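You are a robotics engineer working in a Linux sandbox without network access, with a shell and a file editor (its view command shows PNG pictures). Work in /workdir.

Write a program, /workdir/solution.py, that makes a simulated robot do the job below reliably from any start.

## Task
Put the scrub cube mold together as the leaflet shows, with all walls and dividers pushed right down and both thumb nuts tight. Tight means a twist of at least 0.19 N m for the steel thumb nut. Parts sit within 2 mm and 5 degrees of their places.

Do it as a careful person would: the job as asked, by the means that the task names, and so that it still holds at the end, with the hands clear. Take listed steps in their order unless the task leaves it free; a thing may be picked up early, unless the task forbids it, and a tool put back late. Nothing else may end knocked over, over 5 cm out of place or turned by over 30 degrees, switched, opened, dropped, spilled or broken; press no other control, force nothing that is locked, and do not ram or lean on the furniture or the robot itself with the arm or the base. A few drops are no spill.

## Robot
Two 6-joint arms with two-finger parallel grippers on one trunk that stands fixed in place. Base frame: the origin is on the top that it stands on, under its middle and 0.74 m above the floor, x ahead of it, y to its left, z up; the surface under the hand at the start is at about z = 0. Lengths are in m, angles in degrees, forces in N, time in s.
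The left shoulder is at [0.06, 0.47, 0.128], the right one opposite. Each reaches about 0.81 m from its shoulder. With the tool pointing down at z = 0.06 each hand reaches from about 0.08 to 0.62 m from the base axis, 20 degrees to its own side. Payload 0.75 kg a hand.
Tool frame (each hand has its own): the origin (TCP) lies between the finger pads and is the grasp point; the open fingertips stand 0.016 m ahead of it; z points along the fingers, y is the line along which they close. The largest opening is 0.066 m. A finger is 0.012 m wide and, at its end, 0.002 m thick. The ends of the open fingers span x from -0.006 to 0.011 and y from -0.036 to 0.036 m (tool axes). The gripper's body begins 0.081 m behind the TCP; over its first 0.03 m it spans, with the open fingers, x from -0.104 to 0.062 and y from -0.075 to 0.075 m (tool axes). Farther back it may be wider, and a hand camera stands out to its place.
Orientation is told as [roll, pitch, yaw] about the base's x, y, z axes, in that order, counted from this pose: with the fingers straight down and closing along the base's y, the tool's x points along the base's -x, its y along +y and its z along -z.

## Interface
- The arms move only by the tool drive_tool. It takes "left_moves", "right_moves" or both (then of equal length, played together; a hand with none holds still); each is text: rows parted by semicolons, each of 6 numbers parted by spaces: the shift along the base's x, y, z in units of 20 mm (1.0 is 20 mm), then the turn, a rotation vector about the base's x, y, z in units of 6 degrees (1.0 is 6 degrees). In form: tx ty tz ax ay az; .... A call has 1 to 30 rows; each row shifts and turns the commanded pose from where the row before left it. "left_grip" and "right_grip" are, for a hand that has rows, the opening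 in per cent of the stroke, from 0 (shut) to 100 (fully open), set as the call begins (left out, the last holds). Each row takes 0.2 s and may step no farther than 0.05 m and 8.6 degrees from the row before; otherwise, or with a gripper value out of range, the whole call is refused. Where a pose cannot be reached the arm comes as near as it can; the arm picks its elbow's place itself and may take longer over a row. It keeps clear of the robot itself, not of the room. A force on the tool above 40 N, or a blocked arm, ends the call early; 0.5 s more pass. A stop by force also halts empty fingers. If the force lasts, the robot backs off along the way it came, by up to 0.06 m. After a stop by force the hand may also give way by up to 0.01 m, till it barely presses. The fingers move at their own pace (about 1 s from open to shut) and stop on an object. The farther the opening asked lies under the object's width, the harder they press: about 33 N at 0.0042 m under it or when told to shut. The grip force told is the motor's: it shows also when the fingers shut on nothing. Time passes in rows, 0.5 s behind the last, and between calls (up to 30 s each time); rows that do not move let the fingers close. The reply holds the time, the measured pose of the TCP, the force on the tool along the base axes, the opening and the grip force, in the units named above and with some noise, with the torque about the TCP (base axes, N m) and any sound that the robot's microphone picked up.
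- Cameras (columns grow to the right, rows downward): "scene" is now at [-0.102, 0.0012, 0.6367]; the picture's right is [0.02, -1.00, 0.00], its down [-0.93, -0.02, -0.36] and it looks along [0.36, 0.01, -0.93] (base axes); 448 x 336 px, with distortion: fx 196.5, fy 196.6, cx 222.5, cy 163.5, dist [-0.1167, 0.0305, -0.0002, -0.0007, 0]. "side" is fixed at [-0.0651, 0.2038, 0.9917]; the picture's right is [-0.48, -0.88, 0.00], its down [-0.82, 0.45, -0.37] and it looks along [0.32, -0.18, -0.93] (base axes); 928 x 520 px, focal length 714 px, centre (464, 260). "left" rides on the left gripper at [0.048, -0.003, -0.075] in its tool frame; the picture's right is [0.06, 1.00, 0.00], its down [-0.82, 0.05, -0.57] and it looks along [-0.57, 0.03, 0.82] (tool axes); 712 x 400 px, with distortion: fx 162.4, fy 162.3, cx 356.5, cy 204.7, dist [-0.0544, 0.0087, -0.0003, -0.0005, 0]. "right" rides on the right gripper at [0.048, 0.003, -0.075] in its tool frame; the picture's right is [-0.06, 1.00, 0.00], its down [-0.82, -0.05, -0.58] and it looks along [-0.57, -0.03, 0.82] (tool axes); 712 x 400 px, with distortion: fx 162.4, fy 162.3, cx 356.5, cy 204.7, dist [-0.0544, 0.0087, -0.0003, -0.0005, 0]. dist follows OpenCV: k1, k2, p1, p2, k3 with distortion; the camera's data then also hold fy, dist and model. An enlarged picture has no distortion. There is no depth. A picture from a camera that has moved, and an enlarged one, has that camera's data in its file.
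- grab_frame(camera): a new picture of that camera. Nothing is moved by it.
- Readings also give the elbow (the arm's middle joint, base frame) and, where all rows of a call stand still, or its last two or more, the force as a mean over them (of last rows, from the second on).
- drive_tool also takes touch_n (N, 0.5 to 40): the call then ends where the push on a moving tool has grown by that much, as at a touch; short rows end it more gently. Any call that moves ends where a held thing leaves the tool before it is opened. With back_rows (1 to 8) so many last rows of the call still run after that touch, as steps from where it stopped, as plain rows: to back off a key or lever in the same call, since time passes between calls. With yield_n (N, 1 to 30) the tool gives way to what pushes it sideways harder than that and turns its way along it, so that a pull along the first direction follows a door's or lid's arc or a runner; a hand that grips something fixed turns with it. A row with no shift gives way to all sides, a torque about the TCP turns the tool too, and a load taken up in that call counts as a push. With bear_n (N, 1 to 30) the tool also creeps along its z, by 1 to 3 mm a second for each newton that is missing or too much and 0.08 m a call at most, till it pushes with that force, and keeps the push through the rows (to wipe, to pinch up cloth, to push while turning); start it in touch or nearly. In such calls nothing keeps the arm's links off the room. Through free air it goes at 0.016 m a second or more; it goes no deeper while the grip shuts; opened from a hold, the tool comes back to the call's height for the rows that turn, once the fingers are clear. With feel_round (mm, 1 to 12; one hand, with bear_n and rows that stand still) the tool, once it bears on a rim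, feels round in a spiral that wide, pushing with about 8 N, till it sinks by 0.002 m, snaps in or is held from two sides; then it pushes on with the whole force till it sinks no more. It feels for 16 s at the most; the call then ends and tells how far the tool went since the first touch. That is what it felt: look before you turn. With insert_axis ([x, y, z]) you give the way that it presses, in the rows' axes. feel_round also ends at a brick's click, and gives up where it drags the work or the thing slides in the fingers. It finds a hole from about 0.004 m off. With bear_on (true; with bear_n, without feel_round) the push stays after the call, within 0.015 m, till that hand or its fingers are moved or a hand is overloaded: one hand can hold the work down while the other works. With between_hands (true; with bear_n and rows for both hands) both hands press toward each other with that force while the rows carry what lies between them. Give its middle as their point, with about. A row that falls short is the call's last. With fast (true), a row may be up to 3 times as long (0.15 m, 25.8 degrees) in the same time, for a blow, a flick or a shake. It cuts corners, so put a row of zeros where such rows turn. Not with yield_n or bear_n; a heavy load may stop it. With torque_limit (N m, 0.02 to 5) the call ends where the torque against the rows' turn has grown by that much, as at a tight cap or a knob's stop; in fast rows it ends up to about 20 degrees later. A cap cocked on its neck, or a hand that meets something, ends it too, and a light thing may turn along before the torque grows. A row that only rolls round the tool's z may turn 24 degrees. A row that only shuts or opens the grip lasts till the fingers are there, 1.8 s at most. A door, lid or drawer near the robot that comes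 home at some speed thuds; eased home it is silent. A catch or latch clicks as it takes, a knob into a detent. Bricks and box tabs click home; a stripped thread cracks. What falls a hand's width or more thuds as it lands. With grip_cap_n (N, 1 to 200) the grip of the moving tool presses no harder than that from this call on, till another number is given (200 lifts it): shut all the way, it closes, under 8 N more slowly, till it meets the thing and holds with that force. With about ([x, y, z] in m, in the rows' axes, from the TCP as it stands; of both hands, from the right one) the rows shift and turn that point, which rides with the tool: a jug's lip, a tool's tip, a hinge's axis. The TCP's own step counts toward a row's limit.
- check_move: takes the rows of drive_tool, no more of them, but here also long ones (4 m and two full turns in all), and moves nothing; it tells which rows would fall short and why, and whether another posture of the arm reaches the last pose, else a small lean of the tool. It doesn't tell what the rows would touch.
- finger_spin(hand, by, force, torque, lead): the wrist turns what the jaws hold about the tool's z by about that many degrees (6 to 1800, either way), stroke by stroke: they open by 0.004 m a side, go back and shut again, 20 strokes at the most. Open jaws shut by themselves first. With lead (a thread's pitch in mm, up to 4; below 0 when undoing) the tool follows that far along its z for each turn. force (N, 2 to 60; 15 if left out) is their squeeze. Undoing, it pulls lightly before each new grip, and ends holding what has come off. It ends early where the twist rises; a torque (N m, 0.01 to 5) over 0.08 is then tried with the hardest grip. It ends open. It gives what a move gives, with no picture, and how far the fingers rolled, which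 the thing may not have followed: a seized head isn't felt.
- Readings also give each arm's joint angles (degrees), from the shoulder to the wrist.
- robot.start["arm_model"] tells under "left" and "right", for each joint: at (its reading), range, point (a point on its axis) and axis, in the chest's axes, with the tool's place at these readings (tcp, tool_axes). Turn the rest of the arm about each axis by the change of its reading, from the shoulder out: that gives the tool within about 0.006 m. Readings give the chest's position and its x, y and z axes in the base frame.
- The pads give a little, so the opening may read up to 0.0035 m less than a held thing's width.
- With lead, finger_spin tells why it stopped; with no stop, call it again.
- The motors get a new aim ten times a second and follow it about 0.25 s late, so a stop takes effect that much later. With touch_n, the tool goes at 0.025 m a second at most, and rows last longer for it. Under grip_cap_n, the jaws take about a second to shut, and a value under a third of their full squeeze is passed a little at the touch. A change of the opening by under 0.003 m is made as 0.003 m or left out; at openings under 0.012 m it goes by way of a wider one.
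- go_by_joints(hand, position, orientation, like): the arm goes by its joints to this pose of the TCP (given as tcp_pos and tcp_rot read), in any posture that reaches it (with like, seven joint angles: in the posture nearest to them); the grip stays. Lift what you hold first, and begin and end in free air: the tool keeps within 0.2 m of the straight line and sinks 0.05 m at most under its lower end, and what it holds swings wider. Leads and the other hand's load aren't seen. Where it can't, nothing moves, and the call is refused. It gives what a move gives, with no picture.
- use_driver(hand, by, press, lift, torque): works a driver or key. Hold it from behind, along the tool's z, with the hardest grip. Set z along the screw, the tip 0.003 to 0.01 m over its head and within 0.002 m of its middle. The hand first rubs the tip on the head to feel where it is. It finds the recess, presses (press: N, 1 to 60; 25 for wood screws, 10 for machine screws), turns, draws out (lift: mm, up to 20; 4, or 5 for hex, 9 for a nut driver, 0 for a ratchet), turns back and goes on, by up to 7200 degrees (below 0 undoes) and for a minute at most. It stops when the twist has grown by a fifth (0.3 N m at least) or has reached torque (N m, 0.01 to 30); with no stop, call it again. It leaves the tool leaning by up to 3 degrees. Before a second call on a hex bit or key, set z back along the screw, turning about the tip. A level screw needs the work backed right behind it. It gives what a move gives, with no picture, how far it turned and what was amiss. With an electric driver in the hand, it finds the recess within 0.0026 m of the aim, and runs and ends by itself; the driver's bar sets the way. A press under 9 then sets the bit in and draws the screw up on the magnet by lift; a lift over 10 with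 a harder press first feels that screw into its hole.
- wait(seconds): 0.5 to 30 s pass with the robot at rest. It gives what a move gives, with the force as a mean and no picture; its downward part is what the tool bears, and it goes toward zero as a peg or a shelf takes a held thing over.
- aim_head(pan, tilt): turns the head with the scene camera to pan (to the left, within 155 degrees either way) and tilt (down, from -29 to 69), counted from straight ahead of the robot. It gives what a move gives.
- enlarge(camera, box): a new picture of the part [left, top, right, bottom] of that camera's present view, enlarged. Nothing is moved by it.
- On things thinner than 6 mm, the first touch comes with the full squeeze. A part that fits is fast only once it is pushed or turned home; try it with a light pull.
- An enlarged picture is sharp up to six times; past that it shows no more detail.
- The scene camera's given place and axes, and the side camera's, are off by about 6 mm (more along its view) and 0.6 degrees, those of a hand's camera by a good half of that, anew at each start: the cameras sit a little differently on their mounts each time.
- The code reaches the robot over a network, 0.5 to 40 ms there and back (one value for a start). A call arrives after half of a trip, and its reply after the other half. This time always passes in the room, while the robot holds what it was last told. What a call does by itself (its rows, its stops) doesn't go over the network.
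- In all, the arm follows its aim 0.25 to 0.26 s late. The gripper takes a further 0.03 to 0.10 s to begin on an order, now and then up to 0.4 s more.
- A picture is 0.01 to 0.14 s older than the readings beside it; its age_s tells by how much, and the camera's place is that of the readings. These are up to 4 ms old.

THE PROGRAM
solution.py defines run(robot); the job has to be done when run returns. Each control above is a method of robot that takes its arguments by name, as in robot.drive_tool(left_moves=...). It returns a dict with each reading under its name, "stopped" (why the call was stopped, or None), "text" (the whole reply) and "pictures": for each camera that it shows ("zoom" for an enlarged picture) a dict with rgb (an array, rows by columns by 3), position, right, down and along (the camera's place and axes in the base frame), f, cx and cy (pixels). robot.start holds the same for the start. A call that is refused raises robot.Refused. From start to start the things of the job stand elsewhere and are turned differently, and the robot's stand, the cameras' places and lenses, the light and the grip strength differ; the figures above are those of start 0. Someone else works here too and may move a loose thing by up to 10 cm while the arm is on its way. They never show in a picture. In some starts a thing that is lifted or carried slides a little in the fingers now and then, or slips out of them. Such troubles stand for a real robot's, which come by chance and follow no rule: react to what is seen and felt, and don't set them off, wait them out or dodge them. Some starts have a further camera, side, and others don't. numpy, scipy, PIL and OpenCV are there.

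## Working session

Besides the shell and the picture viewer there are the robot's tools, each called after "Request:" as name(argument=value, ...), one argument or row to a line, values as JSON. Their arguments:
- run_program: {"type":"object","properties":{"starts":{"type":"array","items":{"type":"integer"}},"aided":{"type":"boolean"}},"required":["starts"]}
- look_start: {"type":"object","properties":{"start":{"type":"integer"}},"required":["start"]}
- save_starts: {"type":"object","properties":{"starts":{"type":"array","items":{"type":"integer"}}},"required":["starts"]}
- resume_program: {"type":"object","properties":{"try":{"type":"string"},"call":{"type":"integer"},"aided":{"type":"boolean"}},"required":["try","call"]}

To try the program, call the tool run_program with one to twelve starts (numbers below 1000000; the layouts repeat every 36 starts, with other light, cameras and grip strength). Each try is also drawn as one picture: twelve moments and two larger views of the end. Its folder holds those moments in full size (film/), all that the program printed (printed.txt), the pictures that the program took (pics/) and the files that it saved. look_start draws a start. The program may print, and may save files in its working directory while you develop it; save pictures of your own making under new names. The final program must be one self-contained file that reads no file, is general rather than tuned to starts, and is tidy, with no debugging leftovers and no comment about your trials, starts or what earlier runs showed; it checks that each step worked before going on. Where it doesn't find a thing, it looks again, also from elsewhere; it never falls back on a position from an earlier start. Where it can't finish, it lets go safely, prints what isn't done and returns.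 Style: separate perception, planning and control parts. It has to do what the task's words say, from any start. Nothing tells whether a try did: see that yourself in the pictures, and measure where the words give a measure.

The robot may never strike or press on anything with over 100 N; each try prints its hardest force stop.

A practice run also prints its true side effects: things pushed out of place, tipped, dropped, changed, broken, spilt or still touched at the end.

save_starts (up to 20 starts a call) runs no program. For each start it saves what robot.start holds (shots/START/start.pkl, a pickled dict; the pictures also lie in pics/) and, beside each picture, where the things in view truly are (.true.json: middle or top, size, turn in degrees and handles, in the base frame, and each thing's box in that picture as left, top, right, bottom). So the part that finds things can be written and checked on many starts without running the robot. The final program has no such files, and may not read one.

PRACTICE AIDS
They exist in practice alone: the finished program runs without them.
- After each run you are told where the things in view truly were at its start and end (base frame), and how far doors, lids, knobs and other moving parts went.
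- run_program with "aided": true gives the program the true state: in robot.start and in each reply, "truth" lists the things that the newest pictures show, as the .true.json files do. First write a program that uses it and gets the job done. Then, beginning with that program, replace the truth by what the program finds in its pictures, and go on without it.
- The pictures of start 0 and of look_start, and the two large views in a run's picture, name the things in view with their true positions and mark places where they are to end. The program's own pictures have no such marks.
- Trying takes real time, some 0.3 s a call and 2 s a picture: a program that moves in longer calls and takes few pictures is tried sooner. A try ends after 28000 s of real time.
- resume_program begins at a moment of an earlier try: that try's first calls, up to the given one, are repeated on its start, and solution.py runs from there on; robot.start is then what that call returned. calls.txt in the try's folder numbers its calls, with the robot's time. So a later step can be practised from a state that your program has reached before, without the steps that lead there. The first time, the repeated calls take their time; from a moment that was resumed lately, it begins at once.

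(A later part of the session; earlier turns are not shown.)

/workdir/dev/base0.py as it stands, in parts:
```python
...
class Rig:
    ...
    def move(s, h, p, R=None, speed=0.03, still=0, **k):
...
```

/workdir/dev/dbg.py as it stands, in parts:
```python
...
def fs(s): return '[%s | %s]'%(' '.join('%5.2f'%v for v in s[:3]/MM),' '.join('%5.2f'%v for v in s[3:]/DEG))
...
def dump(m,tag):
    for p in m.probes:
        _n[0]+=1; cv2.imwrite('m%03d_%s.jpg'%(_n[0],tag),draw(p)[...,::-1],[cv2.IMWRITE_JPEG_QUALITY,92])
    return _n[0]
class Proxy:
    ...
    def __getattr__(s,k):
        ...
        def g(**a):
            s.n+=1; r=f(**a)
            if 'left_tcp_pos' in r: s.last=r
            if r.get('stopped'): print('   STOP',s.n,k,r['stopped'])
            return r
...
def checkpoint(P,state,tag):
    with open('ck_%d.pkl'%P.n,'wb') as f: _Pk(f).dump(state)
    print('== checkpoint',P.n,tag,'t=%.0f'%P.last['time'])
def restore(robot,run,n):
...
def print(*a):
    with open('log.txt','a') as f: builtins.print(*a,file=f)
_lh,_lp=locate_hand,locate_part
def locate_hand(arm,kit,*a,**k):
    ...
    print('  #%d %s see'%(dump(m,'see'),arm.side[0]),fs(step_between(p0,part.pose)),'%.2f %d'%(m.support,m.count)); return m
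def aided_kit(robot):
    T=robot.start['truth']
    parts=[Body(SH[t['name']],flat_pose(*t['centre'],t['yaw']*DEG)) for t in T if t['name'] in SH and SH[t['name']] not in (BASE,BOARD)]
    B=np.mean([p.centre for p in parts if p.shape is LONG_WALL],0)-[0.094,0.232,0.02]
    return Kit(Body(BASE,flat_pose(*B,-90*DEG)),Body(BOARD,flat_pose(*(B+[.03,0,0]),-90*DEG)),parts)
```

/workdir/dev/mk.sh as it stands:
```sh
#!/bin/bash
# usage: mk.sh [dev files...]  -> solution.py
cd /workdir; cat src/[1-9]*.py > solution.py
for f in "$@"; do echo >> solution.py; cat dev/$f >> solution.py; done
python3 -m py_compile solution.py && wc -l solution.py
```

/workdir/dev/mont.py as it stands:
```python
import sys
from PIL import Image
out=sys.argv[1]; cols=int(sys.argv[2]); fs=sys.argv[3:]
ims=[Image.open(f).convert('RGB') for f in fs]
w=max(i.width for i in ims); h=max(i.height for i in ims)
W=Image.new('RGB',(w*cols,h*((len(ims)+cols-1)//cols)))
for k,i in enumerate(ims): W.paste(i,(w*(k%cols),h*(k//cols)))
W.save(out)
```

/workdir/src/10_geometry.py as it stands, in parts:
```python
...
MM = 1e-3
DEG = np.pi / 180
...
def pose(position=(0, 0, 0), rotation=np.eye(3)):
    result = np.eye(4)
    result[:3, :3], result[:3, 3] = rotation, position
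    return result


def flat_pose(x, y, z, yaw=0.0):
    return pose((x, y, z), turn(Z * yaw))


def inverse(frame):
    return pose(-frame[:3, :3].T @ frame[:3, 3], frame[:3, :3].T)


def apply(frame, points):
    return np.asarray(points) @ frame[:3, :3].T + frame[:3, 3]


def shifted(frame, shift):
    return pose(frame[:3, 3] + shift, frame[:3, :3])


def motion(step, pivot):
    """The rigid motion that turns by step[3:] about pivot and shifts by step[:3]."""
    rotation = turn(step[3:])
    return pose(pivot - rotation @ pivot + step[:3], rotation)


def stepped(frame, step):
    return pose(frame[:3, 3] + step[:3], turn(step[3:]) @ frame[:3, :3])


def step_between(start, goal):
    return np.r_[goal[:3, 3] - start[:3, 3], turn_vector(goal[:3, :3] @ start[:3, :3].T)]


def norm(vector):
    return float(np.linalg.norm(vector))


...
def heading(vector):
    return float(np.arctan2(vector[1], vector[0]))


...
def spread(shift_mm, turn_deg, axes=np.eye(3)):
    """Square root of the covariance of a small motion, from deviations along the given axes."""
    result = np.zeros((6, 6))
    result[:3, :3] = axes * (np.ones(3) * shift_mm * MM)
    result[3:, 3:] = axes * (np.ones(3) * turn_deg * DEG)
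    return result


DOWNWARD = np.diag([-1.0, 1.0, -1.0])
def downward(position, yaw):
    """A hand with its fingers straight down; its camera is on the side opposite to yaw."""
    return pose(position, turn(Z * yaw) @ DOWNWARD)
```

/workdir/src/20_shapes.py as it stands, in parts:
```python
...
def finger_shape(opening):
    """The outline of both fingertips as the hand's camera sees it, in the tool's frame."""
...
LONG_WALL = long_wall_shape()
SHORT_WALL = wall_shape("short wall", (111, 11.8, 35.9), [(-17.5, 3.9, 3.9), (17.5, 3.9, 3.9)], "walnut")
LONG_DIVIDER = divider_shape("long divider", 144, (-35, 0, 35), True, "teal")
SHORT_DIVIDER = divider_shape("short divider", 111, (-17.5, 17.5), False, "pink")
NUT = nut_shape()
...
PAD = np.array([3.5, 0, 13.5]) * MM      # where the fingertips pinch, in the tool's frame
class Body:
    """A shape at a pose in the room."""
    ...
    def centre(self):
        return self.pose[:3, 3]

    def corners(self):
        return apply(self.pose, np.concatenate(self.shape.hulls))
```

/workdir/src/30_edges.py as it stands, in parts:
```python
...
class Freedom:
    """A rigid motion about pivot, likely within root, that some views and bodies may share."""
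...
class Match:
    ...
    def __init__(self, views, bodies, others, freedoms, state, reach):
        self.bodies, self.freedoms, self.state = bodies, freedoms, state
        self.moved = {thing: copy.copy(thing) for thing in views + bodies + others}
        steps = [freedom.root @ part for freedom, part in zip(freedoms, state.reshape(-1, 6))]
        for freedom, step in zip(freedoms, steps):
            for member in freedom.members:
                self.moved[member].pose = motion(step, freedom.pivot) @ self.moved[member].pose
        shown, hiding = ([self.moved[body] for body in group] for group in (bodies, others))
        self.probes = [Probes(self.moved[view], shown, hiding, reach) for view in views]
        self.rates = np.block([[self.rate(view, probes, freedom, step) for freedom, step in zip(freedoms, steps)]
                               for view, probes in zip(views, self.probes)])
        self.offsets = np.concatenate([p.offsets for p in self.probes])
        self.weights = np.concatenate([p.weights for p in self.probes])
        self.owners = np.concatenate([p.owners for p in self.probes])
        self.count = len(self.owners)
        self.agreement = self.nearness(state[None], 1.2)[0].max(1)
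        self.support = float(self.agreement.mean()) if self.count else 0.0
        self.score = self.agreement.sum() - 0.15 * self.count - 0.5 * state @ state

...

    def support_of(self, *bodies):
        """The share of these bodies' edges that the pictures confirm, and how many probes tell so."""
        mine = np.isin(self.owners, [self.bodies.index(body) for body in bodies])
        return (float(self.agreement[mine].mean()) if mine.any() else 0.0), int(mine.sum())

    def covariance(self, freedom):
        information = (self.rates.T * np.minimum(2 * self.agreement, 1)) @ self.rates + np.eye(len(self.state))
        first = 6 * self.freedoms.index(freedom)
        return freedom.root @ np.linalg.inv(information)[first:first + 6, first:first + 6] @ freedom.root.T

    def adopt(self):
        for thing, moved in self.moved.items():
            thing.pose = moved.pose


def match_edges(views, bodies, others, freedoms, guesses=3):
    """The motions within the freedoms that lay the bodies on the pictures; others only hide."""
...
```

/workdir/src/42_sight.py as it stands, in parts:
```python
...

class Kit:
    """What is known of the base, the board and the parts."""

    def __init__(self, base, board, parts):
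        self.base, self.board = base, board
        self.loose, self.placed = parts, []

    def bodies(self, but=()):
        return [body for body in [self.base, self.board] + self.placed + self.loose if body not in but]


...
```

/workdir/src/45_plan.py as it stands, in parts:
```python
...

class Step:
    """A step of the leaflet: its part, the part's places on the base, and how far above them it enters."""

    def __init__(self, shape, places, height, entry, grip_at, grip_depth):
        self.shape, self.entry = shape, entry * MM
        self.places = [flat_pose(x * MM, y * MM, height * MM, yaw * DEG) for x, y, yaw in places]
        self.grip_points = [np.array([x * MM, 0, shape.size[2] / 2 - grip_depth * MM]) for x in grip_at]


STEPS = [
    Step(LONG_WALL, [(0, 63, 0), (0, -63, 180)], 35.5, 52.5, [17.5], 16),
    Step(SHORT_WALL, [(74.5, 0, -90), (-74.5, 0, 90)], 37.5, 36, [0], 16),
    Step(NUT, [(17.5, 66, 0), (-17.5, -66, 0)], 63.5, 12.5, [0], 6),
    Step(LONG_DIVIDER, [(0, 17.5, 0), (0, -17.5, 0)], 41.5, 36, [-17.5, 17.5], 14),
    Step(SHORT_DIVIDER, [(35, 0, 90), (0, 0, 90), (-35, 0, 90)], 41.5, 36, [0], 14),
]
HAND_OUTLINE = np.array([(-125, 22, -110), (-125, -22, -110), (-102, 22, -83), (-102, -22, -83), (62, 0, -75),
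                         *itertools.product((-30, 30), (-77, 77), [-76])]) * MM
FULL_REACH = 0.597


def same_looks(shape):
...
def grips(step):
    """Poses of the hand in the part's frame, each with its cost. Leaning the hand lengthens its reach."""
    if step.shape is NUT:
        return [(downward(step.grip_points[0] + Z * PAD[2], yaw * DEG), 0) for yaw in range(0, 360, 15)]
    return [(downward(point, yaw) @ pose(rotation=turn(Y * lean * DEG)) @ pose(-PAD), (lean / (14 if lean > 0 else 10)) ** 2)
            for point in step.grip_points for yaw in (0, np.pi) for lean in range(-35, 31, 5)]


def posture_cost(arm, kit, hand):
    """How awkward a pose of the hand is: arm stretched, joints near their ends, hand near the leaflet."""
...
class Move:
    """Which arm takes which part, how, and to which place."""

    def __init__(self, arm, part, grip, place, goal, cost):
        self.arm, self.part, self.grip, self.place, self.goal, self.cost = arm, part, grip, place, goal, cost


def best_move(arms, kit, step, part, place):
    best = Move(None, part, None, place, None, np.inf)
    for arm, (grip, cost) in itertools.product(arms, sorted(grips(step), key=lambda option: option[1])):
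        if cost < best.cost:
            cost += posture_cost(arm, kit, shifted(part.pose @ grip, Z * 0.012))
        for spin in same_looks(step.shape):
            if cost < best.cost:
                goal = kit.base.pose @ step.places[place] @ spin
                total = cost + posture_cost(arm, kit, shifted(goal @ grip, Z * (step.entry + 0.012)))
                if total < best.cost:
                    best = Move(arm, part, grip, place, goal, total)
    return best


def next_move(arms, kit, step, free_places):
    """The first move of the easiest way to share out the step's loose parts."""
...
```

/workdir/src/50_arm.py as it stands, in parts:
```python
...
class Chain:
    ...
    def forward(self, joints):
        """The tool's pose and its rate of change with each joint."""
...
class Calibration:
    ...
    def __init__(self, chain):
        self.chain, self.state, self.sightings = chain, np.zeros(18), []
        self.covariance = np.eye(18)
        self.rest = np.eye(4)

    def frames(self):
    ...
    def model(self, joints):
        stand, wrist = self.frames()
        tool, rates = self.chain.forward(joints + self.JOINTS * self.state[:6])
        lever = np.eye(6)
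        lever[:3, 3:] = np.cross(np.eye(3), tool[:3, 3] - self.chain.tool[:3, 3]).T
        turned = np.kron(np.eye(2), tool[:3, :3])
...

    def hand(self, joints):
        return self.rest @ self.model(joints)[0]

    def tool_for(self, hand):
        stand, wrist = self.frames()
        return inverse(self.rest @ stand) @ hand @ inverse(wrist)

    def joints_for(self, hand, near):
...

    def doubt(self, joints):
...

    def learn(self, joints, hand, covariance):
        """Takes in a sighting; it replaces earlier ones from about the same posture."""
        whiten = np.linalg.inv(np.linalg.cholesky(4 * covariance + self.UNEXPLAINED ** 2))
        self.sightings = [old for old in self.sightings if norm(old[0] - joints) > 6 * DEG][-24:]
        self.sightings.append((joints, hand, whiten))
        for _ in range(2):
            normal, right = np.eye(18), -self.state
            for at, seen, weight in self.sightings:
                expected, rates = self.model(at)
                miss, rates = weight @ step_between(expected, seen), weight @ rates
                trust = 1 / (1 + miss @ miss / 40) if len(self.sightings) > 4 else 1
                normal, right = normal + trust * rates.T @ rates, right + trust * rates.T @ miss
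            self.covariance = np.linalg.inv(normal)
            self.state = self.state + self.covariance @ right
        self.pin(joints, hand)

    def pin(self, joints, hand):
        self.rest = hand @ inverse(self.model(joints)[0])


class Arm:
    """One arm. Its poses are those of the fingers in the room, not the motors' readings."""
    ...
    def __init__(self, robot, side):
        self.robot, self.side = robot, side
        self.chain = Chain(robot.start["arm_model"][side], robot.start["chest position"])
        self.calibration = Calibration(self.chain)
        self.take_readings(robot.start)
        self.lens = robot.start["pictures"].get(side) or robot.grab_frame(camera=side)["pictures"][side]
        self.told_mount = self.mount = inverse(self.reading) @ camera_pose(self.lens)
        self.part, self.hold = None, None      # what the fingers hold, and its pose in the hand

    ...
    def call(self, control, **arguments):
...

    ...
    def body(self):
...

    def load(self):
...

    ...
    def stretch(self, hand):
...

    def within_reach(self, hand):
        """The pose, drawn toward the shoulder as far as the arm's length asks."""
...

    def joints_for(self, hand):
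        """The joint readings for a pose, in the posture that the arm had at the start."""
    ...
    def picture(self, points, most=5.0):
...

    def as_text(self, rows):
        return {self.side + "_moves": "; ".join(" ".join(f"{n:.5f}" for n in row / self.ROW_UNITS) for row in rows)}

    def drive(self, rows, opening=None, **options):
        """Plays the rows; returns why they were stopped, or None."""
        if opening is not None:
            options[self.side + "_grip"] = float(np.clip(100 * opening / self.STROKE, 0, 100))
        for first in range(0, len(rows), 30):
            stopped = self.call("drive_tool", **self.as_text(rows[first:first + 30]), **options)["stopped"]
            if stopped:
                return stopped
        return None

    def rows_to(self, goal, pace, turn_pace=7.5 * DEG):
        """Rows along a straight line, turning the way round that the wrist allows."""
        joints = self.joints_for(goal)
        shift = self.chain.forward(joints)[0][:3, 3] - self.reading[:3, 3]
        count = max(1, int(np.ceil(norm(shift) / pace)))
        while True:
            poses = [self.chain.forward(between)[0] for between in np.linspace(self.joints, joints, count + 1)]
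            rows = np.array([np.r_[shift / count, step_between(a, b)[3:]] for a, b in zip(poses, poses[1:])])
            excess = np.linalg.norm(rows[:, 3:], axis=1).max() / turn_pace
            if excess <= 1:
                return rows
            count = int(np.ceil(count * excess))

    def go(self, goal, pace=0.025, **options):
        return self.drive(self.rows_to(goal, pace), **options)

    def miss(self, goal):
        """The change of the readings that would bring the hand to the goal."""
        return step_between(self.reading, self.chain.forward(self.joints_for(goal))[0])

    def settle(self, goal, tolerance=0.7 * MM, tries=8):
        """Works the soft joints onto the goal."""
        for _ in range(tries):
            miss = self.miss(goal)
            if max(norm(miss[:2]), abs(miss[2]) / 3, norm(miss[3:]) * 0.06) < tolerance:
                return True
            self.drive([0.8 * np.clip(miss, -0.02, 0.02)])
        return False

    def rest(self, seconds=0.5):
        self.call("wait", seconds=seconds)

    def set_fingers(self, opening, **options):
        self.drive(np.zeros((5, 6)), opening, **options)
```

```bash
cd /workdir/src; python3 - <<'E'
s=open('50_arm.py').read()
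s=s.replace("        self.part, self.hold = None, None ","        self.command = self.reading\n        self.part, self.hold = None, None ")
a=s.index('    def as_text'); b=s.index('    def rows_to')
s=s[:a]+'''    def drive(self, rows, opening=None, **options):
        """Plays the rows; returns why they were stopped, or None."""
        if opening is not None:
            options[self.side + "_grip"] = float(np.clip(100 * opening / self.STROKE, 0, 100))
        for chunk in np.array_split(np.array(rows, float), -(-len(rows) // 30)):
            text = "; ".join(" ".join(f"{number:.5f}" for number in row / self.ROW_UNITS) for row in chunk)
            stopped = self.call("drive_tool", **{self.side + "_moves": text}, **options)["stopped"]
            if stopped:
                self.command = self.reading
                return stopped
            for row in chunk:
                self.command = stepped(self.command, row)
        return None

    def swing_to(self, goal):
        """A long way through free air with an empty hand."""
        joints = self.joints_for(goal)
        reading = self.chain.forward(joints)[0]
        angles = Rotation.from_matrix(reading[:3, :3] @ DOWNWARD).as_euler("xyz", degrees=True)
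        try:
            reply = self.call("go_by_joints", hand=self.side, position=reading[:3, 3].tolist(),
                              orientation=angles.tolist(), like=np.insert(np.degrees(joints), 2, 0).tolist())
        except self.robot.Refused:
            return self.go(goal)
        self.command = self.reading if reply["stopped"] else reading
        return reply["stopped"]

    def roll_wrist(self, angle, pace=23 * DEG, **options):
        """Turns the hand about its own axis; positive is the way that drives a screw home."""
        count = max(1, int(np.ceil(abs(angle) / pace)))
        return self.drive([np.r_[0, 0, 0, self.command[:3, 2] * angle / count]] * count, **options)

    def wrist_room(self, sense):
        """How far the wrist can still roll in that sense."""
        joint_sense = sense * np.sign(self.chain.axes[5] @ self.chain.tool[:3, 2])
        return float(np.max(joint_sense * (self.chain.limits[5] - self.joints[5])))

'''+s[b:]
a=s.index('    def settle'); b=s.index('    def rest(')
s=s[:a]+s[b:]
s=s.replace("self.drive(np.zeros((5, 6)), opening, **options)","self.drive(np.zeros((1, 6)), opening, **options)")
s=s.replace("        self.rest = np.eye(4)\n","").replace("return self.rest @ self.model(joints)[0]","return self.model(joints)[0]").replace("inverse(self.rest @ stand)","inverse(stand)")
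s=s.replace('''        self.pin(joints, hand)

    def pin(self, joints, hand):
        self.rest = hand @ inverse(self.model(joints)[0])
''','')
s=s.replace('''        """Takes in a sighting; it replaces earlier ones from about the same posture."""\n''','').replace("        self.sightings = [old for old in self.sightings if norm(old[0] - joints) > 6 * DEG][-24:]\n","")
s=s.replace("turn_pace=7.5 * DEG","turn_pace=8.3 * DEG")
open('50_arm.py','w').write(s)

s=open('30_edges.py').read()
s=s.replace('''        self.support = float(self.agreement.mean()) if self.count else 0.0
''','''        self.support = self.support_of(*bodies)
''')
a=s.index('    def support_of'); b=s.index('    def covariance')
s=s[:a]+'''    def support_of(self, *bodies):
        """The share of these bodies' edges in view that the pictures confirm."""
        mine = np.isin(self.owners, [self.bodies.index(body) for body in bodies])
        return float(np.minimum(self.agreement[mine] / 0.35, 1).sum() / max(mine.sum(), 12))

'''+s[b:]
open('30_edges.py','w').write(s)

s=open('42_sight.py').read()
a=s.index('class Kit'); 
s=s[:a]+'''CONFIRMED = 0.68      # the share of its edges by which a thing counts as seen


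class Kit:
    """What is known of the base, the board and the parts."""

    def __init__(self, base, board, parts):
        self.base, self.board, self.loose = base, board, parts
        self.placed = {}      # part: its place on the base

    def mold(self):
        return [self.base, *self.placed]

    def bodies(self, but=()):
        return [body for body in self.mold() + self.loose if body not in but]


def on_surface(bodies, shift_mm, turn_deg, tilt_deg=0.0):
    """The freedom to slide together on a level surface."""
    return Freedom(bodies, bodies[0].centre, spread([shift_mm, shift_mm, 0], [tilt_deg, tilt_deg, turn_deg]))


def wide_view(arm):
    return arm.picture(apply(arm.hand, [(0.085, 0, 0.04), (-0.1, 0, 0)]))


def measure_fingers(arm):
    """Corrects the camera's place on the hand by where it sees the fingertips."""
    shape = finger_shape(arm.opening)
    view = arm.picture(apply(arm.hand, shape.edges[:, 0]), 3)
    fingers = Body(shape, arm.hand)
    loose = Freedom([fingers], fingers.centre, spread([2.5, 2.5, 4], 0.3, view.pose[:3, :3]))
    match = match_edges([view], [fingers], [], [loose])
    if match.support > CONFIRMED:
        arm.mount = inverse(match.moved[fingers].pose) @ view.pose
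    return match.support > CONFIRMED


def measure_hand(arm, kit):
    """Tells the arm's calibration where the hand is against the base and the board."""
    view, hand = wide_view(arm), arm.body()
    hand_loose = Freedom([view, hand], hand.centre, arm.calibration.doubt(arm.joints))
    match = match_edges([view], [kit.base, kit.board], kit.loose + [hand],
                        [hand_loose, on_surface([kit.board], 0.3, 0.05)])
    if match.support > CONFIRMED:
        match.adopt()
        arm.calibration.learn(arm.joints, hand.pose, match.covariance(hand_loose))
    return match.support > CONFIRMED


def first_confirmed(matches, good=0.8):
    """Adopts the first good match, or else the best one if it is confirmed."""
    best = None
    for match in matches:
        if best is None or match.support > best.support + 0.02:
            best = match
        if best.support > good:
            break
    if best.support > CONFIRMED:
        best.adopt()
    return best.support > CONFIRMED


def measure_hold(arm, view):
    """Measures how the part sits in the fingers; it may have slid or swivelled."""
    hand, part = arm.body(), arm.load()
    pad, axes, before = apply(hand.pose, PAD), hand.pose[:3, :3], part.pose

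    def matches():
        for scale, swivel in ((0.4, 0), (1.4, 0), (1.4, 12), (1.4, -12), (1.4, 26), (1.4, -26)):
            part.pose = motion(np.r_[0, 0, 0, axes[:, 1] * swivel * DEG], pad) @ before
            root = spread([2.5 * scale, 0.5, 2.5 * scale], [1.0, 4 * scale, 0.7], axes)
            yield match_edges([view], [part], [hand], [Freedom([part], pad, root)])

    seen = first_confirmed(matches(), 0.85)
    if seen:
        arm.hold = inverse(hand.pose) @ part.pose
    arm.load()
    return seen


def measure_mold(arm, kit, view):
    """Measures the mold, with all that sits in it, against the hand."""
    hand, mold = arm.body(), kit.mold()
    others = kit.loose + [hand]
    return first_confirmed(
        match_edges([view], mold, others, [Freedom(mold, hand.centre, spread([shift, shift, 0.8], [0.25, 0.25, angle]))])
        for shift, angle in ((1, 0.4), (4, 3)))


def measure_play(arm, kit, view):
    """Measures where each placed part sits within its play."""
    for part, place in kit.placed.items():
        part.pose = kit.base.pose @ place
    mold = kit.mold()
    freedoms = [on_surface([part], 0.35, 0.12, 0.1) for part in kit.placed]
    freedoms.append(Freedom(mold, arm.hand[:3, 3], spread(0.5, 0.2)))
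    match = match_edges([view], mold, kit.loose + [arm.body()], freedoms, guesses=0)
    match.adopt()
    return match


def measure_part(arm, kit, part, shift_mm, turn_deg, view=None):
    """Measures one part against the hand; shift_mm and turn_deg are its doubts along its own axes."""
    margin = 2.5 * np.max(shift_mm) * MM
    view = view or arm.picture(np.concatenate([part.corners() + side * margin for side in (X, -X, Y, -Y)]), 4)
    others = kit.bodies(but=[part]) + [arm.body()]
    root = spread(shift_mm, turn_deg, part.pose[:3, :3])
    return first_confirmed(match_edges([view], [part], others, [Freedom([part], part.centre, scale * root)])
                           for scale in (1, 2))


'''
open('42_sight.py','w').write(s)

s=open('45_plan.py').read()
a=s.index('class Step'); b=s.index('HAND_OUTLINE')
s=s[:a]+'''class Step:
    """A step of the leaflet, in mm: the part's places on the base, the heights above them
    at which it can catch on something, and where it is pinched."""

    def __init__(self, shape, places, height, ledges, grip_at, grip_depth):
        self.shape, self.ledges = shape, np.array(ledges) * MM
        self.entry = self.ledges[0]
        self.places = [flat_pose(x * MM, y * MM, height * MM, yaw * DEG) for x, y, yaw in places]
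        self.grip_points = [np.array([x * MM, 0, shape.size[2] / 2 - grip_depth * MM]) for x in grip_at]
        self.in_grooves = shape not in (LONG_WALL, NUT)


STEPS = [
    Step(LONG_WALL, [(0, 63, 0), (0, -63, 180)], 35.5, (52.5, 40, 4, 0), [17.5], 16),
    Step(SHORT_WALL, [(74.5, 0, -90), (-74.5, 0, 90)], 37.5, (36, 0), [0], 16),
    Step(NUT, [(17.5, 66, 0), (-17.5, -66, 0)], 63.5, (12.5, 5.5), [0], 6),
    Step(LONG_DIVIDER, [(0, 17.5, 0), (0, -17.5, 0)], 41.5, (36, 0), [-13, 13], 15),
    Step(SHORT_DIVIDER, [(35, 0, 90), (0, 0, 90), (-35, 0, 90)], 41.5, (36, 22, 0), [0], 15),
]
'''+s[b:]
s=s.replace("downward(step.grip_points[0] + Z * PAD[2], yaw * DEG), 0)","downward(step.grip_points[0], yaw * DEG) @ pose(-NUT_IN_HAND), 0)").replace("FULL_REACH = 0.597\n","FULL_REACH = 0.597\nNUT_IN_HAND = np.array([1.2, 0, 13.5]) * MM      # on the pads, and close to the wrist's axis\n")
s+='''def seat_of(move, kit):
    """Where the part belongs now: parts in grooves follow the walls that take their ends."""
    seat = kit.base.pose @ move.seat
    if not move.step.in_grooves:
        return seat
    half, shifts = move.part.shape.size[0] / 2, []
    walls = [part for part in kit.placed if part.shape in (LONG_WALL, SHORT_WALL)]
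    for end in apply(seat, [-X * half, X * half]):
        in_wall = {wall: apply(inverse(kit.base.pose @ kit.placed[wall]), end) for wall in walls
                   if abs(wall.pose[:3, 0] @ seat[:3, 0]) < 0.5}
        wall = min(in_wall, key=lambda candidate: abs(in_wall[candidate][1]))
        shifts.append((apply(wall.pose, in_wall[wall]) - end) @ seat[:3, :3])
    return seat @ flat_pose(*np.mean(shifts, axis=0)[:2], 0, (shifts[1][1] - shifts[0][1]) / (2 * half))


'''
s=s.replace('''    def __init__(self, arm, part, grip, place, goal, cost):
        self.arm, self.part, self.grip, self.place, self.goal, self.cost = arm, part, grip, place, goal, cost''','''    def __init__(self, step, part, place, arm=None, grip=None, seat=None, cost=np.inf):
        self.step, self.part, self.place = step, part, place
        self.arm, self.grip, self.seat, self.cost = arm, grip, seat, cost''')
s=s.replace("Move(None, part, None, place, None, np.inf)","Move(step, part, place)")
s=s.replace('''                goal = kit.base.pose @ step.places[place] @ spin
                total = cost + posture_cost(arm, kit, shifted(goal @ grip, Z * (step.entry + 0.012)))''','''                seat = step.places[place] @ spin
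                total = cost + posture_cost(arm, kit, shifted(kit.base.pose @ seat @ grip, Z * (step.entry + 0.016)))''')
s=s.replace("Move(arm, part, grip, place, goal, total)","Move(step, part, place, arm, grip, seat, total)")
open('45_plan.py','w').write(s)
E
cat > 70_skills.py <<'E'
# ======================================================================
# Control: taking, lowering and tightening
# ======================================================================

class Trouble(Exception):
    """A move did not work out."""


class Worker:
    """Carries out one move with one arm."""
    CLEAR = 0.09          # above the base's foot, the studs and all that is built stay under this

    def __init__(self, move, kit):
        self.move, self.kit = move, kit
        self.arm, self.part, self.step = move.arm, move.part, move.step
        self.thickness = float(np.abs(move.grip[:3, 1]) @ move.part.shape.size) if move.part.shape is not NUT \
            else NUT.size[0]

    def go(self, goal, pace=0.03, **options):
        stopped = self.arm.go(self.arm.within_reach(goal), pace, **options)
        if stopped:
            raise Trouble(stopped)

    def drive(self, rows, **options):
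        stopped = self.arm.drive(rows, **options)
        if stopped:
            raise Trouble(stopped)

    def rise(self):
        """Straight up till the hand and its load are above everything."""
        arm = self.arm
        lowest = (arm.load() if arm.part else arm.body()).corners()[:, 2].min()
        lift = self.kit.base.centre[2] + self.CLEAR - lowest
        if lift > 0.004:
            self.go(shifted(arm.hand, Z * lift), 0.02)

    def grips_part(self):
        return self.thickness - 0.0045 < self.arm.opening < self.thickness + 0.002 and self.arm.opening > 0.0004

    def take(self):
        arm, part = self.arm, self.part

        def short_of_grip(distance):
            return part.pose @ self.move.grip @ pose(-Z * distance)

        def look(shift_mm, turn_deg):
            if not measure_part(arm, self.kit, part, [shift_mm, shift_mm, 1], [1.5, 0.5, turn_deg]):
                raise Trouble(f"the {part.shape.name} is not where it was")

        self.rise()
        above = short_of_grip(0.07)
        above[2, 3] = max(above[2, 3], self.kit.base.centre[2] + self.CLEAR + 0.03)
        arm.swing_to(arm.within_reach(above))
        arm.set_fingers(min(self.thickness + 0.02, arm.STROKE))
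        look(3, 2)
        self.go(short_of_grip(0.033), 0.02)
        look(1.5, 1)
        self.go(short_of_grip(0.003), 0.012)
        for _ in range(4):
            look(1, 1)
            miss = arm.miss(short_of_grip(0))
            if norm(miss[:2]) < 1.2 * MM and abs(miss[2]) < 1.5 * MM:
                break
            self.drive([miss])
        arm.set_fingers(0)
        if not self.grips_part():
            raise Trouble(f"the fingers did not close on the {part.shape.name}")
        arm.part, arm.hold = part, inverse(arm.hand) @ part.pose
        self.drive([[0, 0, 0.008, 0, 0, 0]] * 3)
        self.rise()

    def look(self):
        view = wide_view(self.arm)
        if self.arm.part and not (self.grips_part() and measure_hold(self.arm, view)):
            raise Trouble(f"the {self.part.shape.name} is not seen in the fingers")
        if not measure_mold(self.arm, self.kit, view):
            raise Trouble("the mold is not where it was")
        return view

    def foot(self):
        """The middle of the part's underside, as a frame of the part."""
        return pose(-Z * self.part.shape.size[2] / 2)

    def offset(self):
        """How far the part's underside is from its seat, in the seat's axes."""
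        seat = seat_of(self.move, self.kit) @ self.foot()
        return step_between(np.eye(4), inverse(seat) @ self.part.pose @ self.foot())

    def end_heights(self):
        offset = self.offset()
        return offset[2] + np.array([1, -1]) * offset[4] * self.part.shape.size[0] / 2

    def as_row(self, change):
        """The row that moves the part's underside by a change given in the seat's axes."""
        axes = seat_of(self.move, self.kit)[:3, :3]
        step = np.r_[axes @ change[:3], axes @ change[3:]]
        return self.arm.miss(motion(step, (self.part.pose @ self.foot())[:3, 3]) @ self.arm.hand)

    def over_seat(self, height):
        return shifted(seat_of(self.move, self.kit), Z * height) @ inverse(self.arm.hold)

    def carry(self):
        if not measure_hold(self.arm, wide_view(self.arm)):
            raise Trouble(f"the {self.part.shape.name} is not seen in the fingers")
        self.go(self.over_seat(self.CLEAR - self.move.seat[2, 3] + self.part.shape.size[2] / 2))
        self.look()

    def correction(self):
        """The sideways change that lines the part up. Over grooves, the end that the camera sees best leads."""
        wanted = np.zeros(6)
        if self.step.in_grooves and self.end_heights().max() > self.step.entry - 2 * MM:
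            wanted[4] = np.sign(self.arm.hold[0, 0]) * 2.5 * MM / self.part.shape.size[0]
        return (wanted - self.offset()) * [1, 1, 0, 1, 1, 1]

    def approach(self):
        """Comes down in line to just over the entry. Returns how far the hand trails its command then."""
        arm, lags = self.arm, []
        for _ in range(14):
            gap, change = self.end_heights().min() - self.step.entry, self.correction()
            astray = norm(change[:2]) + norm(change[3:]) * 0.02
            if gap < 1.5 * MM and astray < 1.2 * MM:
                break
            change *= 0.9 if gap > 0.012 else 0.65
            change[2] = -max(gap - 0.008, min(gap - (2 * MM if astray > 1.2 * MM else 0), 3.5 * MM))
            before = arm.reading[2, 3]
            self.drive(split(self.as_row(change), 0.01))
            self.look()
            if before - arm.reading[2, 3] > 0.8 * MM:
                lags.append(arm.reading[2, 3] - arm.command[2, 3])
        return max(lags[-3:], default=arm.reading[2, 3] - arm.command[2, 3])

    def wiggle(self, size, sense):
        """Changes that rub the part round on whatever it stands on."""
        phase = np.linspace(0, 2 * np.pi, 9)
        along = 0.6 if self.step.in_grooves else 1.0
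        path = np.zeros((9, 6))
        path[1:-1, 0] = along * 2 * MM * np.cos(2 * phase[1:-1])
        path[:, 1] = 2 * MM * np.sin(2 * phase)
        path[:, 5] = sense * 0.7 * DEG * np.sin(phase)
        return np.diff(path, axis=0) * size

    def sink(self, free_lag):
        """Lets the part down under a light push, wiggling it past each ledge. Tells whether it got there."""
        arm, ledges, stalls = self.arm, self.step.ledges, 0
        for _ in range(36):
            heights, change = self.end_heights(), self.correction()
            pressed = arm.reading[2, 3] - arm.command[2, 3] - free_lag
            if heights.max() < ledges[-1] + 1.2 * MM:
                return True
            if stalls > 5 or abs(change[4]) > 5 * DEG or norm(change[:2]) > 3 * MM:
                return False
            gaps = np.subtract.outer(heights, ledges)
            gap = gaps[gaps > -0.8 * MM].min()
            change *= 0.6
            change[2] = pressed - (2 + 0.4 * stalls) * MM - (0 if stalls else np.clip(gap, 0, 0.009))
            if stalls:
                changes = self.wiggle(0.75 + 0.25 * stalls, (-1) ** stalls) + change / 8
                self.drive([self.as_row(part) for part in changes])
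            else:
                self.drive(split(self.as_row(change), 0.004))
            self.look()
            progress = heights.max() - self.end_heights().max()
            held_up = arm.reading[2, 3] - arm.command[2, 3] - free_lag > 1.5 * MM
            stalls = stalls + 1 if progress < 0.8 * MM else int(held_up)
        return False

    def lower(self):
        for _ in range(5):
            free_lag = self.approach()
            if self.sink(free_lag):
                return free_lag
            self.go(self.over_seat(self.step.entry + 0.018), 0.008)
            self.look()
        raise Trouble(f"the {self.part.shape.name} does not go in")

    def press_home(self, free_lag):
        arm = self.arm
        change = self.correction() * [0, 0, 0, 0.7, 0.7, 0]
        change[2] = arm.reading[2, 3] - arm.command[2, 3] - free_lag - 0.007
        self.drive(split(self.as_row(change), 0.004))
        self.drive([[0, 0, 0.008, 0, 0, 0]])

    def let_go(self):
        arm = self.arm
        arm.set_fingers(self.thickness + 0.016)
        arm.part = None
        self.go(arm.hand @ pose(-Z * 0.035), 0.012)

    def nut_height(self):
        """How far the nut is above its seat."""
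        view = self.look()
        self.part.pose = shifted(seat_of(self.move, self.kit), Z * self.offset()[2])
        if not measure_part(self.arm, self.kit, self.part, [0.3, 0.3, 1], [1, 1, 0], view):
            raise Trouble("the thumb nut is not seen on its stud")
        return self.offset()[2]

    def regrip_nut(self):
        arm = self.arm
        arm.set_fingers(self.thickness + 0.016)
        arm.roll_wrist(12 * DEG - arm.wrist_room(-1))
        for _ in range(4):
            self.nut_height()
            pinch = apply(self.part.pose, self.step.grip_points[0])
            miss = arm.miss(downward(pinch, heading(-arm.hand[:3, 0])) @ pose(-NUT_IN_HAND))
            if norm(miss[:2]) < 1.8 * MM and abs(miss[2]) < 2.5 * MM and norm(miss[3:]) < 1.5 * DEG:
                break
            self.drive([0.7 * miss])
        arm.set_fingers(0)

    def tighten(self):
        """Runs the nut down by whole turns of the wrist, then twists it tight."""
        arm = self.arm
        arm.part = None
        for _ in range(14):
            if self.grips_part() and arm.roll_wrist(arm.wrist_room(1) - 20 * DEG, torque_limit=0.13):
                for _ in range(8):
                    arm.roll_wrist(1.3 * DEG)
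                    twist = -arm.torque @ arm.reading[:3, 2]
                    if twist > TIGHT + 0.11:
                        break
                if twist > TIGHT + 0.06:
                    if self.nut_height() < 1.5 * MM:
                        return
                    raise Trouble("the thumb nut jams before it is down")
            self.regrip_nut()
        raise Trouble("the thumb nut does not get tight")

    def work(self):
        self.take()
        self.carry()
        free_lag = self.lower()
        if self.part.shape is NUT:
            self.tighten()
        else:
            self.press_home(free_lag)
        self.let_go()


TIGHT = 0.19


def split(row, pace):
    count = max(1, int(np.ceil(max(norm(row[:3]) / pace, norm(row[3:]) / (6 * DEG)))))
    return [row / count] * count


E
cd ../dev; python3 - <<'E'
s=open('dbg.py').read()
a=s.index('_lh,_lp='); b=s.index('def aided_kit')
s=s[:a]+'''import sys
_fc=first_confirmed
def first_confirmed(matches,*a):
    seen=[]
    def it():
        for m in matches: seen.append((m,m.bodies[0].pose)); yield m
    ok=_fc(it(),*a); m,p0=max(seen,key=lambda x:x[0].support); tag=sys._getframe(1).f_code.co_name[8:]
    _last[tag]=(dump(m,tag) if (tag=='part' or m.support<0.85 or not ok or len(seen)>1 or _last.get(tag+'n',0)%6==0) else 0,m.support); _last[tag+'n']=_last.get(tag+'n',0)+1
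    d=step_between(seen[0][1],m.moved[m.bodies[0]].pose)
    if tag=='part' or not ok or len(seen)>1 or norm(d[:3])>.002 or norm(d[3:])>1.5*DEG: print('  #%d'%_last[tag][0],tag,'' if ok else 'FAILED',fs(d),' '.join('%.2f'%x[0].support for x in seen),m.count)
    return ok
_last={}
def _wrap(cls,name,before=None,after=None):
    f=getattr(cls,name)
    def g(s,*a,**k):
        if before: before(s)
        r=f(s,*a,**k)
        if after: after(s,r)
        return r
    setattr(cls,name,g)
def _say(s,r):
    a=s.arm; fr=sys._getframe(2); L=fr.f_locals
    print('   ',fr.f_code.co_name[:4],L.get('stalls',' '),fs(s.offset()),'lag %.1f'%((a.reading[2,3]-a.command[2,3]-L.get('free_lag',0))/MM),'F%.0f,%.0f,%.1f'%tuple(a.force),'#%d %.2f'%_last['hold'],'#%d %.2f'%_last['mold'])
_wrap(Worker,'look',after=_say)
_wrap(Worker,'lower',before=lambda s:(print('  hold',fs(step_between(inverse(s.move.grip),s.arm.hold)),'w',s.arm.opening,'stretch %.3f'%s.arm.stretch(s.arm.hand),np.degrees(s.arm.joints).round()),checkpoint(s.arm.robot,[STATE,s],'lower')),after=lambda s,r:print('  lowered t=%.0f'%s.arm.robot.last['time']))
_wrap(Worker,'tighten',before=lambda s:checkpoint(s.arm.robot,[STATE,s],'tighten'),after=lambda s,r:print('  TIGHT',s.arm.torque,'base',s.kit.base.centre/MM,'%.1f'%(heading(s.kit.base.pose[:3,0])/DEG)))
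_wrap(Worker,'nut_height',after=lambda s,r:print('      hand',(s.arm.hand[:3,3]-s.part.centre)/MM,s.arm.hand[:2,2]/DEG,'base',s.kit.base.centre/MM,'%.1f'%(heading(s.kit.base.pose[:3,0])/DEG)))
'''+s[b:]
s=s.replace("            if r.get('stopped'):","            for key in r:\n                if 'sound' in key or 'hear' in key or 'micro' in key: print('   SOUND',s.n,key,r[key])\n            if r.get('stopped'):")
open('dbg.py','w').write(s)
E
cat > e11.py <<'E'
def park(a):
    s=1 if a.side=='left' else -1
    if a.hand[2,3]<0.12: a.go(a.within_reach(shifted(a.hand,Z*(0.14-a.hand[2,3]))))
    a.swing_to(downward([0.28,0.5 if s>0 else -0.36,0.22],-s*10*DEG))
def calibrate(a,kit):
    B=kit.base.centre; s=1 if a.side=='left' else -1
    a.swing_to(a.within_reach(downward(B+[0,0.04*s,0.12],-90*s*DEG))); a.set_fingers(0.04)
    print('fingers',measure_fingers(a),fs(step_between(a.told_mount,a.mount)))
    for d,yaw in (([0,0.1*s,0.18],-90*s),([-0.04,0.05*s,0.13],0),([0,0.02*s,0.13],70*s),([0.02,0.05*s,0.13],-160*s)):
        a.swing_to(a.within_reach(downward(B+d,yaw*DEG))); a.set_fingers(0.04); h=copy.deepcopy(a.calibration); print(measure_hand(a,kit),fs(step_between(h.hand(a.joints),a.hand)),fs(step_between(a.command,a.reading)))
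def run(robot):
    global STATE
    P=Proxy(robot); kit=aided_kit(robot); arms=[Arm(P,'left'),Arm(P,'right')]; STATE=[kit,arms]
    park(arms[0]); calibrate(arms[1],kit); park(arms[1]); calibrate(arms[0],kit); last=arms[0]
    for step in STEPS:
        free=list(range(len(step.places)))
        while free:
            checkpoint(P,STATE,step.shape.name)
            mv=next_move(arms,kit,step,free); print('MOVE',step.shape.name,mv.arm.side,mv.place,'cost %.1f'%mv.cost,'lean %.0f'%np.degrees(np.arcsin(mv.grip[2,0])))
            if mv.arm is not last: park(last)
            last=mv.arm; w=Worker(mv,kit)
            try:
                w.work(); free.remove(mv.place); kit.loose.remove(mv.part); kit.placed[mv.part]=mv.seat; mv.part.pose=kit.base.pose@mv.seat
                w.go(shifted(last.hand,np.r_[kit.base.centre[:2]-last.hand[:2,3]-0.03*last.hand[:2,0],0.15-last.hand[2,3]]),opening=0.066)
                m=measure_play(last,kit,w.look()); print('  PLAY #%d'%dump(m,'play'),' '.join('%.2f'%m.support_of(p) for p in kit.placed),fs(w.offset()))
            except Trouble as e:
                print('TROUBLE',e); wide_view(last); return
    park(last)
E
./mk.sh dbg.py e11.py
```

```text
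1342 solution.py
```

Request:
run_program(
  starts=[1,3,4,8],
  aided=true,
)

```text
start 1: the program ran to its end; ended at 233 s after 294 calls; force stops 0; side effects: mould side0 is still touched; picture: runs/017_start1/film.png
truly, at the start (base frame, m): long mold wall middle [0.432, 0.307, 0.029], turned -90.0 degrees; short mold wall middle [0.307, 0.307, 0.027], turned -90.0 degrees; long divider middle [0.391, -0.15, 0.031], turned -90.0 degrees; long mold wall middle [0.37, 0.307, 0.029], turned -90.0 degrees; short mold wall middle [0.21, 0.347, 0.027], turned -35.0 degrees; long divider middle [0.436, -0.15, 0.031], turned -90.0 degrees; short divider middle [0.258, -0.15, 0.031], turned -90.0 degrees; short divider middle [0.303, -0.15, 0.031], turned -90.0 degrees; short divider middle [0.346, -0.15, 0.031], turned -90.0 degrees; steel thumb nut middle [0.434, 0.04, 0.017], turned 0.0 degrees; steel thumb nut middle [0.445, 0.143, 0.017], turned 83.0 degrees; mold base middle [0.307, 0.075, 0.043], turned -90.0 degrees; mold parts board middle [0.337, 0.075, 0.011], turned -90.0 degrees; mold leaflet middle [0.578, 0.076, 0.133], turned -92.0 degrees
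truly, at the end (base frame, m): long mold wall middle [0.244, 0.078, 0.106], turned 90.0 degrees; short mold wall middle [0.307, 0.306, 0.027], turned -90.0 degrees; long divider middle [0.392, -0.151, 0.031], turned -90.0 degrees; long mold wall middle [0.37, 0.306, 0.029], turned -90.0 degrees; short mold wall middle [0.21, 0.346, 0.027], turned -35.0 degrees; long divider middle [0.437, -0.151, 0.031], turned -90.0 degrees; short divider middle [0.259, -0.151, 0.031], turned -90.0 degrees; short divider middle [0.304, -0.151, 0.031], turned -90.0 degrees; short divider middle [0.347, -0.151, 0.031], turned -90.0 degrees; steel thumb nut middle [0.435, 0.039, 0.017], turned 0.0 degrees; steel thumb nut middle [0.445, 0.142, 0.017], turned 83.0 degrees; mold base middle [0.308, 0.076, 0.043], turned -91.0 degrees; mold parts board middle [0.338, 0.074, 0.011], turned -90.0 degrees; mold leaflet middle [0.578, 0.076, 0.133], turned -92.0 degrees

start 3: the program ran to its end; ended at 892 s after 1057 calls; force stops 1, the hardest at 40 N; side effects: mould cross0 is still touched; picture: runs/017_start3/film.png
truly, at the start (base frame, m): long mold wall middle [0.382, 0.307, 0.029], turned -90.0 degrees; short mold wall middle [0.257, 0.307, 0.027], turned -90.0 degrees; long divider middle [0.341, -0.15, 0.031], turned -90.0 degrees; long mold wall middle [0.32, 0.307, 0.029], turned -90.0 degrees; short mold wall middle [0.175, 0.355, 0.027], turned 165.0 degrees; long divider middle [0.386, -0.15, 0.031], turned -90.0 degrees; short divider middle [0.208, -0.15, 0.031], turned -90.0 degrees; short divider middle [0.253, -0.15, 0.031], turned -90.0 degrees; short divider middle [0.296, -0.15, 0.031], turned -90.0 degrees; steel thumb nut middle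 [0.371, 0.084, 0.017], turned -108.0 degrees; steel thumb nut middle [0.388, 0.134, 0.017], turned -121.0 degrees; mold base middle [0.257, 0.075, 0.043], turned -90.0 degrees; mold parts board middle [0.287, 0.075, 0.011], turned -90.0 degrees; mold leaflet middle [0.526, 0.092, 0.133], turned -91.0 degrees
truly, at the end (base frame, m): long mold wall middle [0.189, 0.083, 0.045], turned 89.0 degrees; short mold wall middle [0.253, 0.157, 0.047], turned -1.0 degrees; long divider middle [0.27, 0.083, 0.051], turned -91.0 degrees; long mold wall middle [0.316, 0.082, 0.045], turned -91.0 degrees; short mold wall middle [0.251, 0.008, 0.047], turned 180.0 degrees; long divider middle [0.235, 0.083, 0.051], turned -91.0 degrees; short divider middle [0.251, 0.083, 0.089], turned -1.0 degrees; short divider middle [0.254, -0.151, 0.031], turned -90.0 degrees; short divider middle [0.252, 0.048, 0.051], turned -1.0 degrees; steel thumb nut middle [0.318, 0.064, 0.073], turned -129.0 degrees; steel thumb nut middle [0.187, 0.1, 0.073], turned -138.0 degrees; mold base middle [0.253, 0.082, 0.043], turned -91.0 degrees; mold parts board middle [0.288, 0.074, 0.011], turned -90.0 degrees; mold leaflet middle [0.526, 0.092, 0.133], turned -91.0 degrees

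start 4: the program ran to its end; ended at 545 s after 645 calls; force stops 0; side effects: mould long1 is still touched; picture: runs/017_start4/film.png
truly, at the start (base frame, m): long mold wall middle [0.382, 0.307, 0.029], turned -90.0 degrees; short mold wall middle [0.257, 0.307, 0.027], turned -90.0 degrees; long divider middle [0.341, -0.15, 0.031], turned -90.0 degrees; long mold wall middle [0.32, 0.307, 0.029], turned -90.0 degrees; short mold wall middle [0.165, 0.299, 0.027], turned 101.0 degrees; long divider middle [0.386, -0.15, 0.031], turned -90.0 degrees; short divider middle [0.208, -0.15, 0.031], turned -90.0 degrees; short divider middle [0.253, -0.15, 0.031], turned -90.0 degrees; short divider middle [0.296, -0.15, 0.031], turned -90.0 degrees; steel thumb nut middle [0.384, 0.04, 0.017], turned 0.0 degrees; steel thumb nut middle [0.384, 0.11, 0.017], turned 0.0 degrees; mold leaflet middle [0.52, 0.075, 0.133], turned -90.0 degrees; mold base middle [0.257, 0.075, 0.043], turned -90.0 degrees; mold parts board middle [0.287, 0.075, 0.011], turned -90.0 degrees
truly, at the end (base frame, m): long mold wall middle [0.195, 0.075, 0.045], turned 90.0 degrees; short mold wall middle [0.259, 0.001, 0.047], turned -180.0 degrees; long divider middle [0.241, 0.075, 0.051], turned -90.0 degrees; long mold wall middle [0.321, 0.075, 0.045], turned -90.0 degrees; short mold wall middle [0.258, 0.15, 0.047], turned 0.0 degrees; long divider middle [0.278, 0.069, 0.085], turned -89.0 degrees; short divider middle [0.209, -0.15, 0.031], turned -90.0 degrees; short divider middle [0.254, -0.15, 0.031], turned -90.0 degrees; short divider middle [0.297, -0.15, 0.031], turned -90.0 degrees; steel thumb nut middle [0.192, 0.093, 0.073], turned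 9.0 degrees; steel thumb nut middle [0.324, 0.058, 0.073], turned -19.0 degrees; mold base middle [0.258, 0.076, 0.043], turned -90.0 degrees; mold parts board middle [0.288, 0.075, 0.011], turned -90.0 degrees; mold leaflet middle [0.52, 0.075, 0.133], turned -90.0 degrees

start 8: the program ran to its end; ended at 281 s after 345 calls; force stops 0; side effects: mould side1 is still touched; picture: runs/017_start8/film.png
truly, at the start (base frame, m): long mold wall middle [0.382, 0.307, 0.029], turned -90.0 degrees; short mold wall middle [0.257, 0.307, 0.027], turned -90.0 degrees; long divider middle [0.341, -0.15, 0.031], turned -90.0 degrees; long mold wall middle [0.32, 0.307, 0.029], turned -90.0 degrees; short mold wall middle [0.176, 0.348, 0.027], turned 45.0 degrees; long divider middle [0.386, -0.15, 0.031], turned -90.0 degrees; short divider middle [0.208, -0.15, 0.031], turned -90.0 degrees; short divider middle [0.253, -0.15, 0.031], turned -90.0 degrees; short divider middle [0.296, -0.15, 0.031], turned -90.0 degrees; steel thumb nut middle [0.384, 0.04, 0.017], turned 0.0 degrees; steel thumb nut middle [0.386, 0.154, 0.017], turned -140.0 degrees; mold base middle [0.257, 0.075, 0.043], turned -90.0 degrees; mold parts board middle [0.287, 0.075, 0.011], turned -90.0 degrees; mold leaflet middle [0.527, 0.078, 0.133], turned -90.0 degrees
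truly, at the end (base frame, m): long mold wall middle [0.195, 0.073, 0.045], turned 90.0 degrees; short mold wall middle [0.257, 0.306, 0.027], turned -90.0 degrees; long divider middle [0.342, -0.151, 0.031], turned -90.0 degrees; long mold wall middle [0.321, 0.073, 0.113], turned -90.0 degrees; short mold wall middle [0.176, 0.347, 0.027], turned 45.0 degrees; long divider middle [0.387, -0.151, 0.031], turned -90.0 degrees; short divider middle [0.208, -0.151, 0.031], turned -90.0 degrees; short divider middle [0.253, -0.151, 0.031], turned -90.0 degrees; short divider middle [0.296, -0.151, 0.031], turned -90.0 degrees; steel thumb nut middle [0.384, 0.039, 0.017], turned 0.0 degrees; steel thumb nut middle [0.386, 0.153, 0.017], turned -140.0 degrees; mold base middle [0.258, 0.073, 0.043], turned -90.0 degrees; mold parts board middle [0.287, 0.074, 0.011], turned -90.0 degrees; mold leaflet middle [0.527, 0.078, 0.133], turned -90.0 degrees
```

```bash
cd /workdir/runs; for d in 017*; do echo $d; grep -E "MOVE|TROUBLE|FAILED|STOP|SOUND|TIGHT|lower|PLAY" $d/log.txt | cut -c1-150 | sed 's/== checkpoint//' | tail -14; done
```

```text
017_start1
MOVE long wall left 1 cost 0.1 lean 0
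 47 lower t=49
TROUBLE the long wall does not go in
017_start3
 615 lower t=534
  lowered t=543
  PLAY #145 0.97 0.95 0.97 0.99 0.88 0.95 0.86 [ 0.29  0.01  0.00 | -0.01  0.00  0.04]
MOVE long divider right 0 cost 1.6 lean 15
 652 lower t=561
  lowered t=579
  PLAY #156 0.97 0.94 0.95 0.98 0.86 0.94 0.87 0.97 [ 0.15 -0.14  0.00 | -0.02  0.00  0.07]
MOVE short divider right 0 cost 1.3 lean 10
 710 lower t=600
  lowered t=607
  PLAY #166 1.00 0.95 0.92 0.98 0.98 0.98 0.93 0.99 0.92 [-0.25 -0.29  0.00 |  0.00  0.00 -0.04]
MOVE short divider left 1 cost 3.7 lean 25
 748 lower t=636
TROUBLE the short divider does not go in
017_start4
  PLAY #74 0.98 0.95 0.98 1.00 0.96 [-0.20  0.06  0.00 |  0.00 -0.00 -0.00]
MOVE thumb nut left 1 cost 0.2 lean 0
 385 lower t=321
  lowered t=327
   STOP 441 drive_tool stopped in row 12 (left hand): the torque grew by the amount asked; the commanded pose is now the measured one
  TIGHT [-0.17 -0.14  0.31] base [257.85  75.75   9.71] -90.1
  PLAY #94 0.96 0.92 0.92 0.99 0.92 0.96 [-0.10  0.16  0.00 | -0.00  0.00 -0.00]
MOVE long divider right 1 cost 1.4 lean -10
 465 lower t=416
  lowered t=424
  PLAY #103 0.96 0.92 0.97 0.94 0.94 0.97 1.00 [-0.19 -0.12 -0.00 | -0.00  0.00 -0.13]
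MOVE long divider right 0 cost 1.5 lean 10
 504 lower t=444
TROUBLE the long divider does not go in
017_start8
MOVE long wall left 1 cost 0.1 lean 0
 53 lower t=52
  lowered t=78
  PLAY #15 0.91 [-0.22  0.07 -0.00 | -0.01 -0.00 -0.02]
MOVE long wall left 0 cost 0.1 lean 0
 114 lower t=97
TROUBLE the long wall does not go in
```

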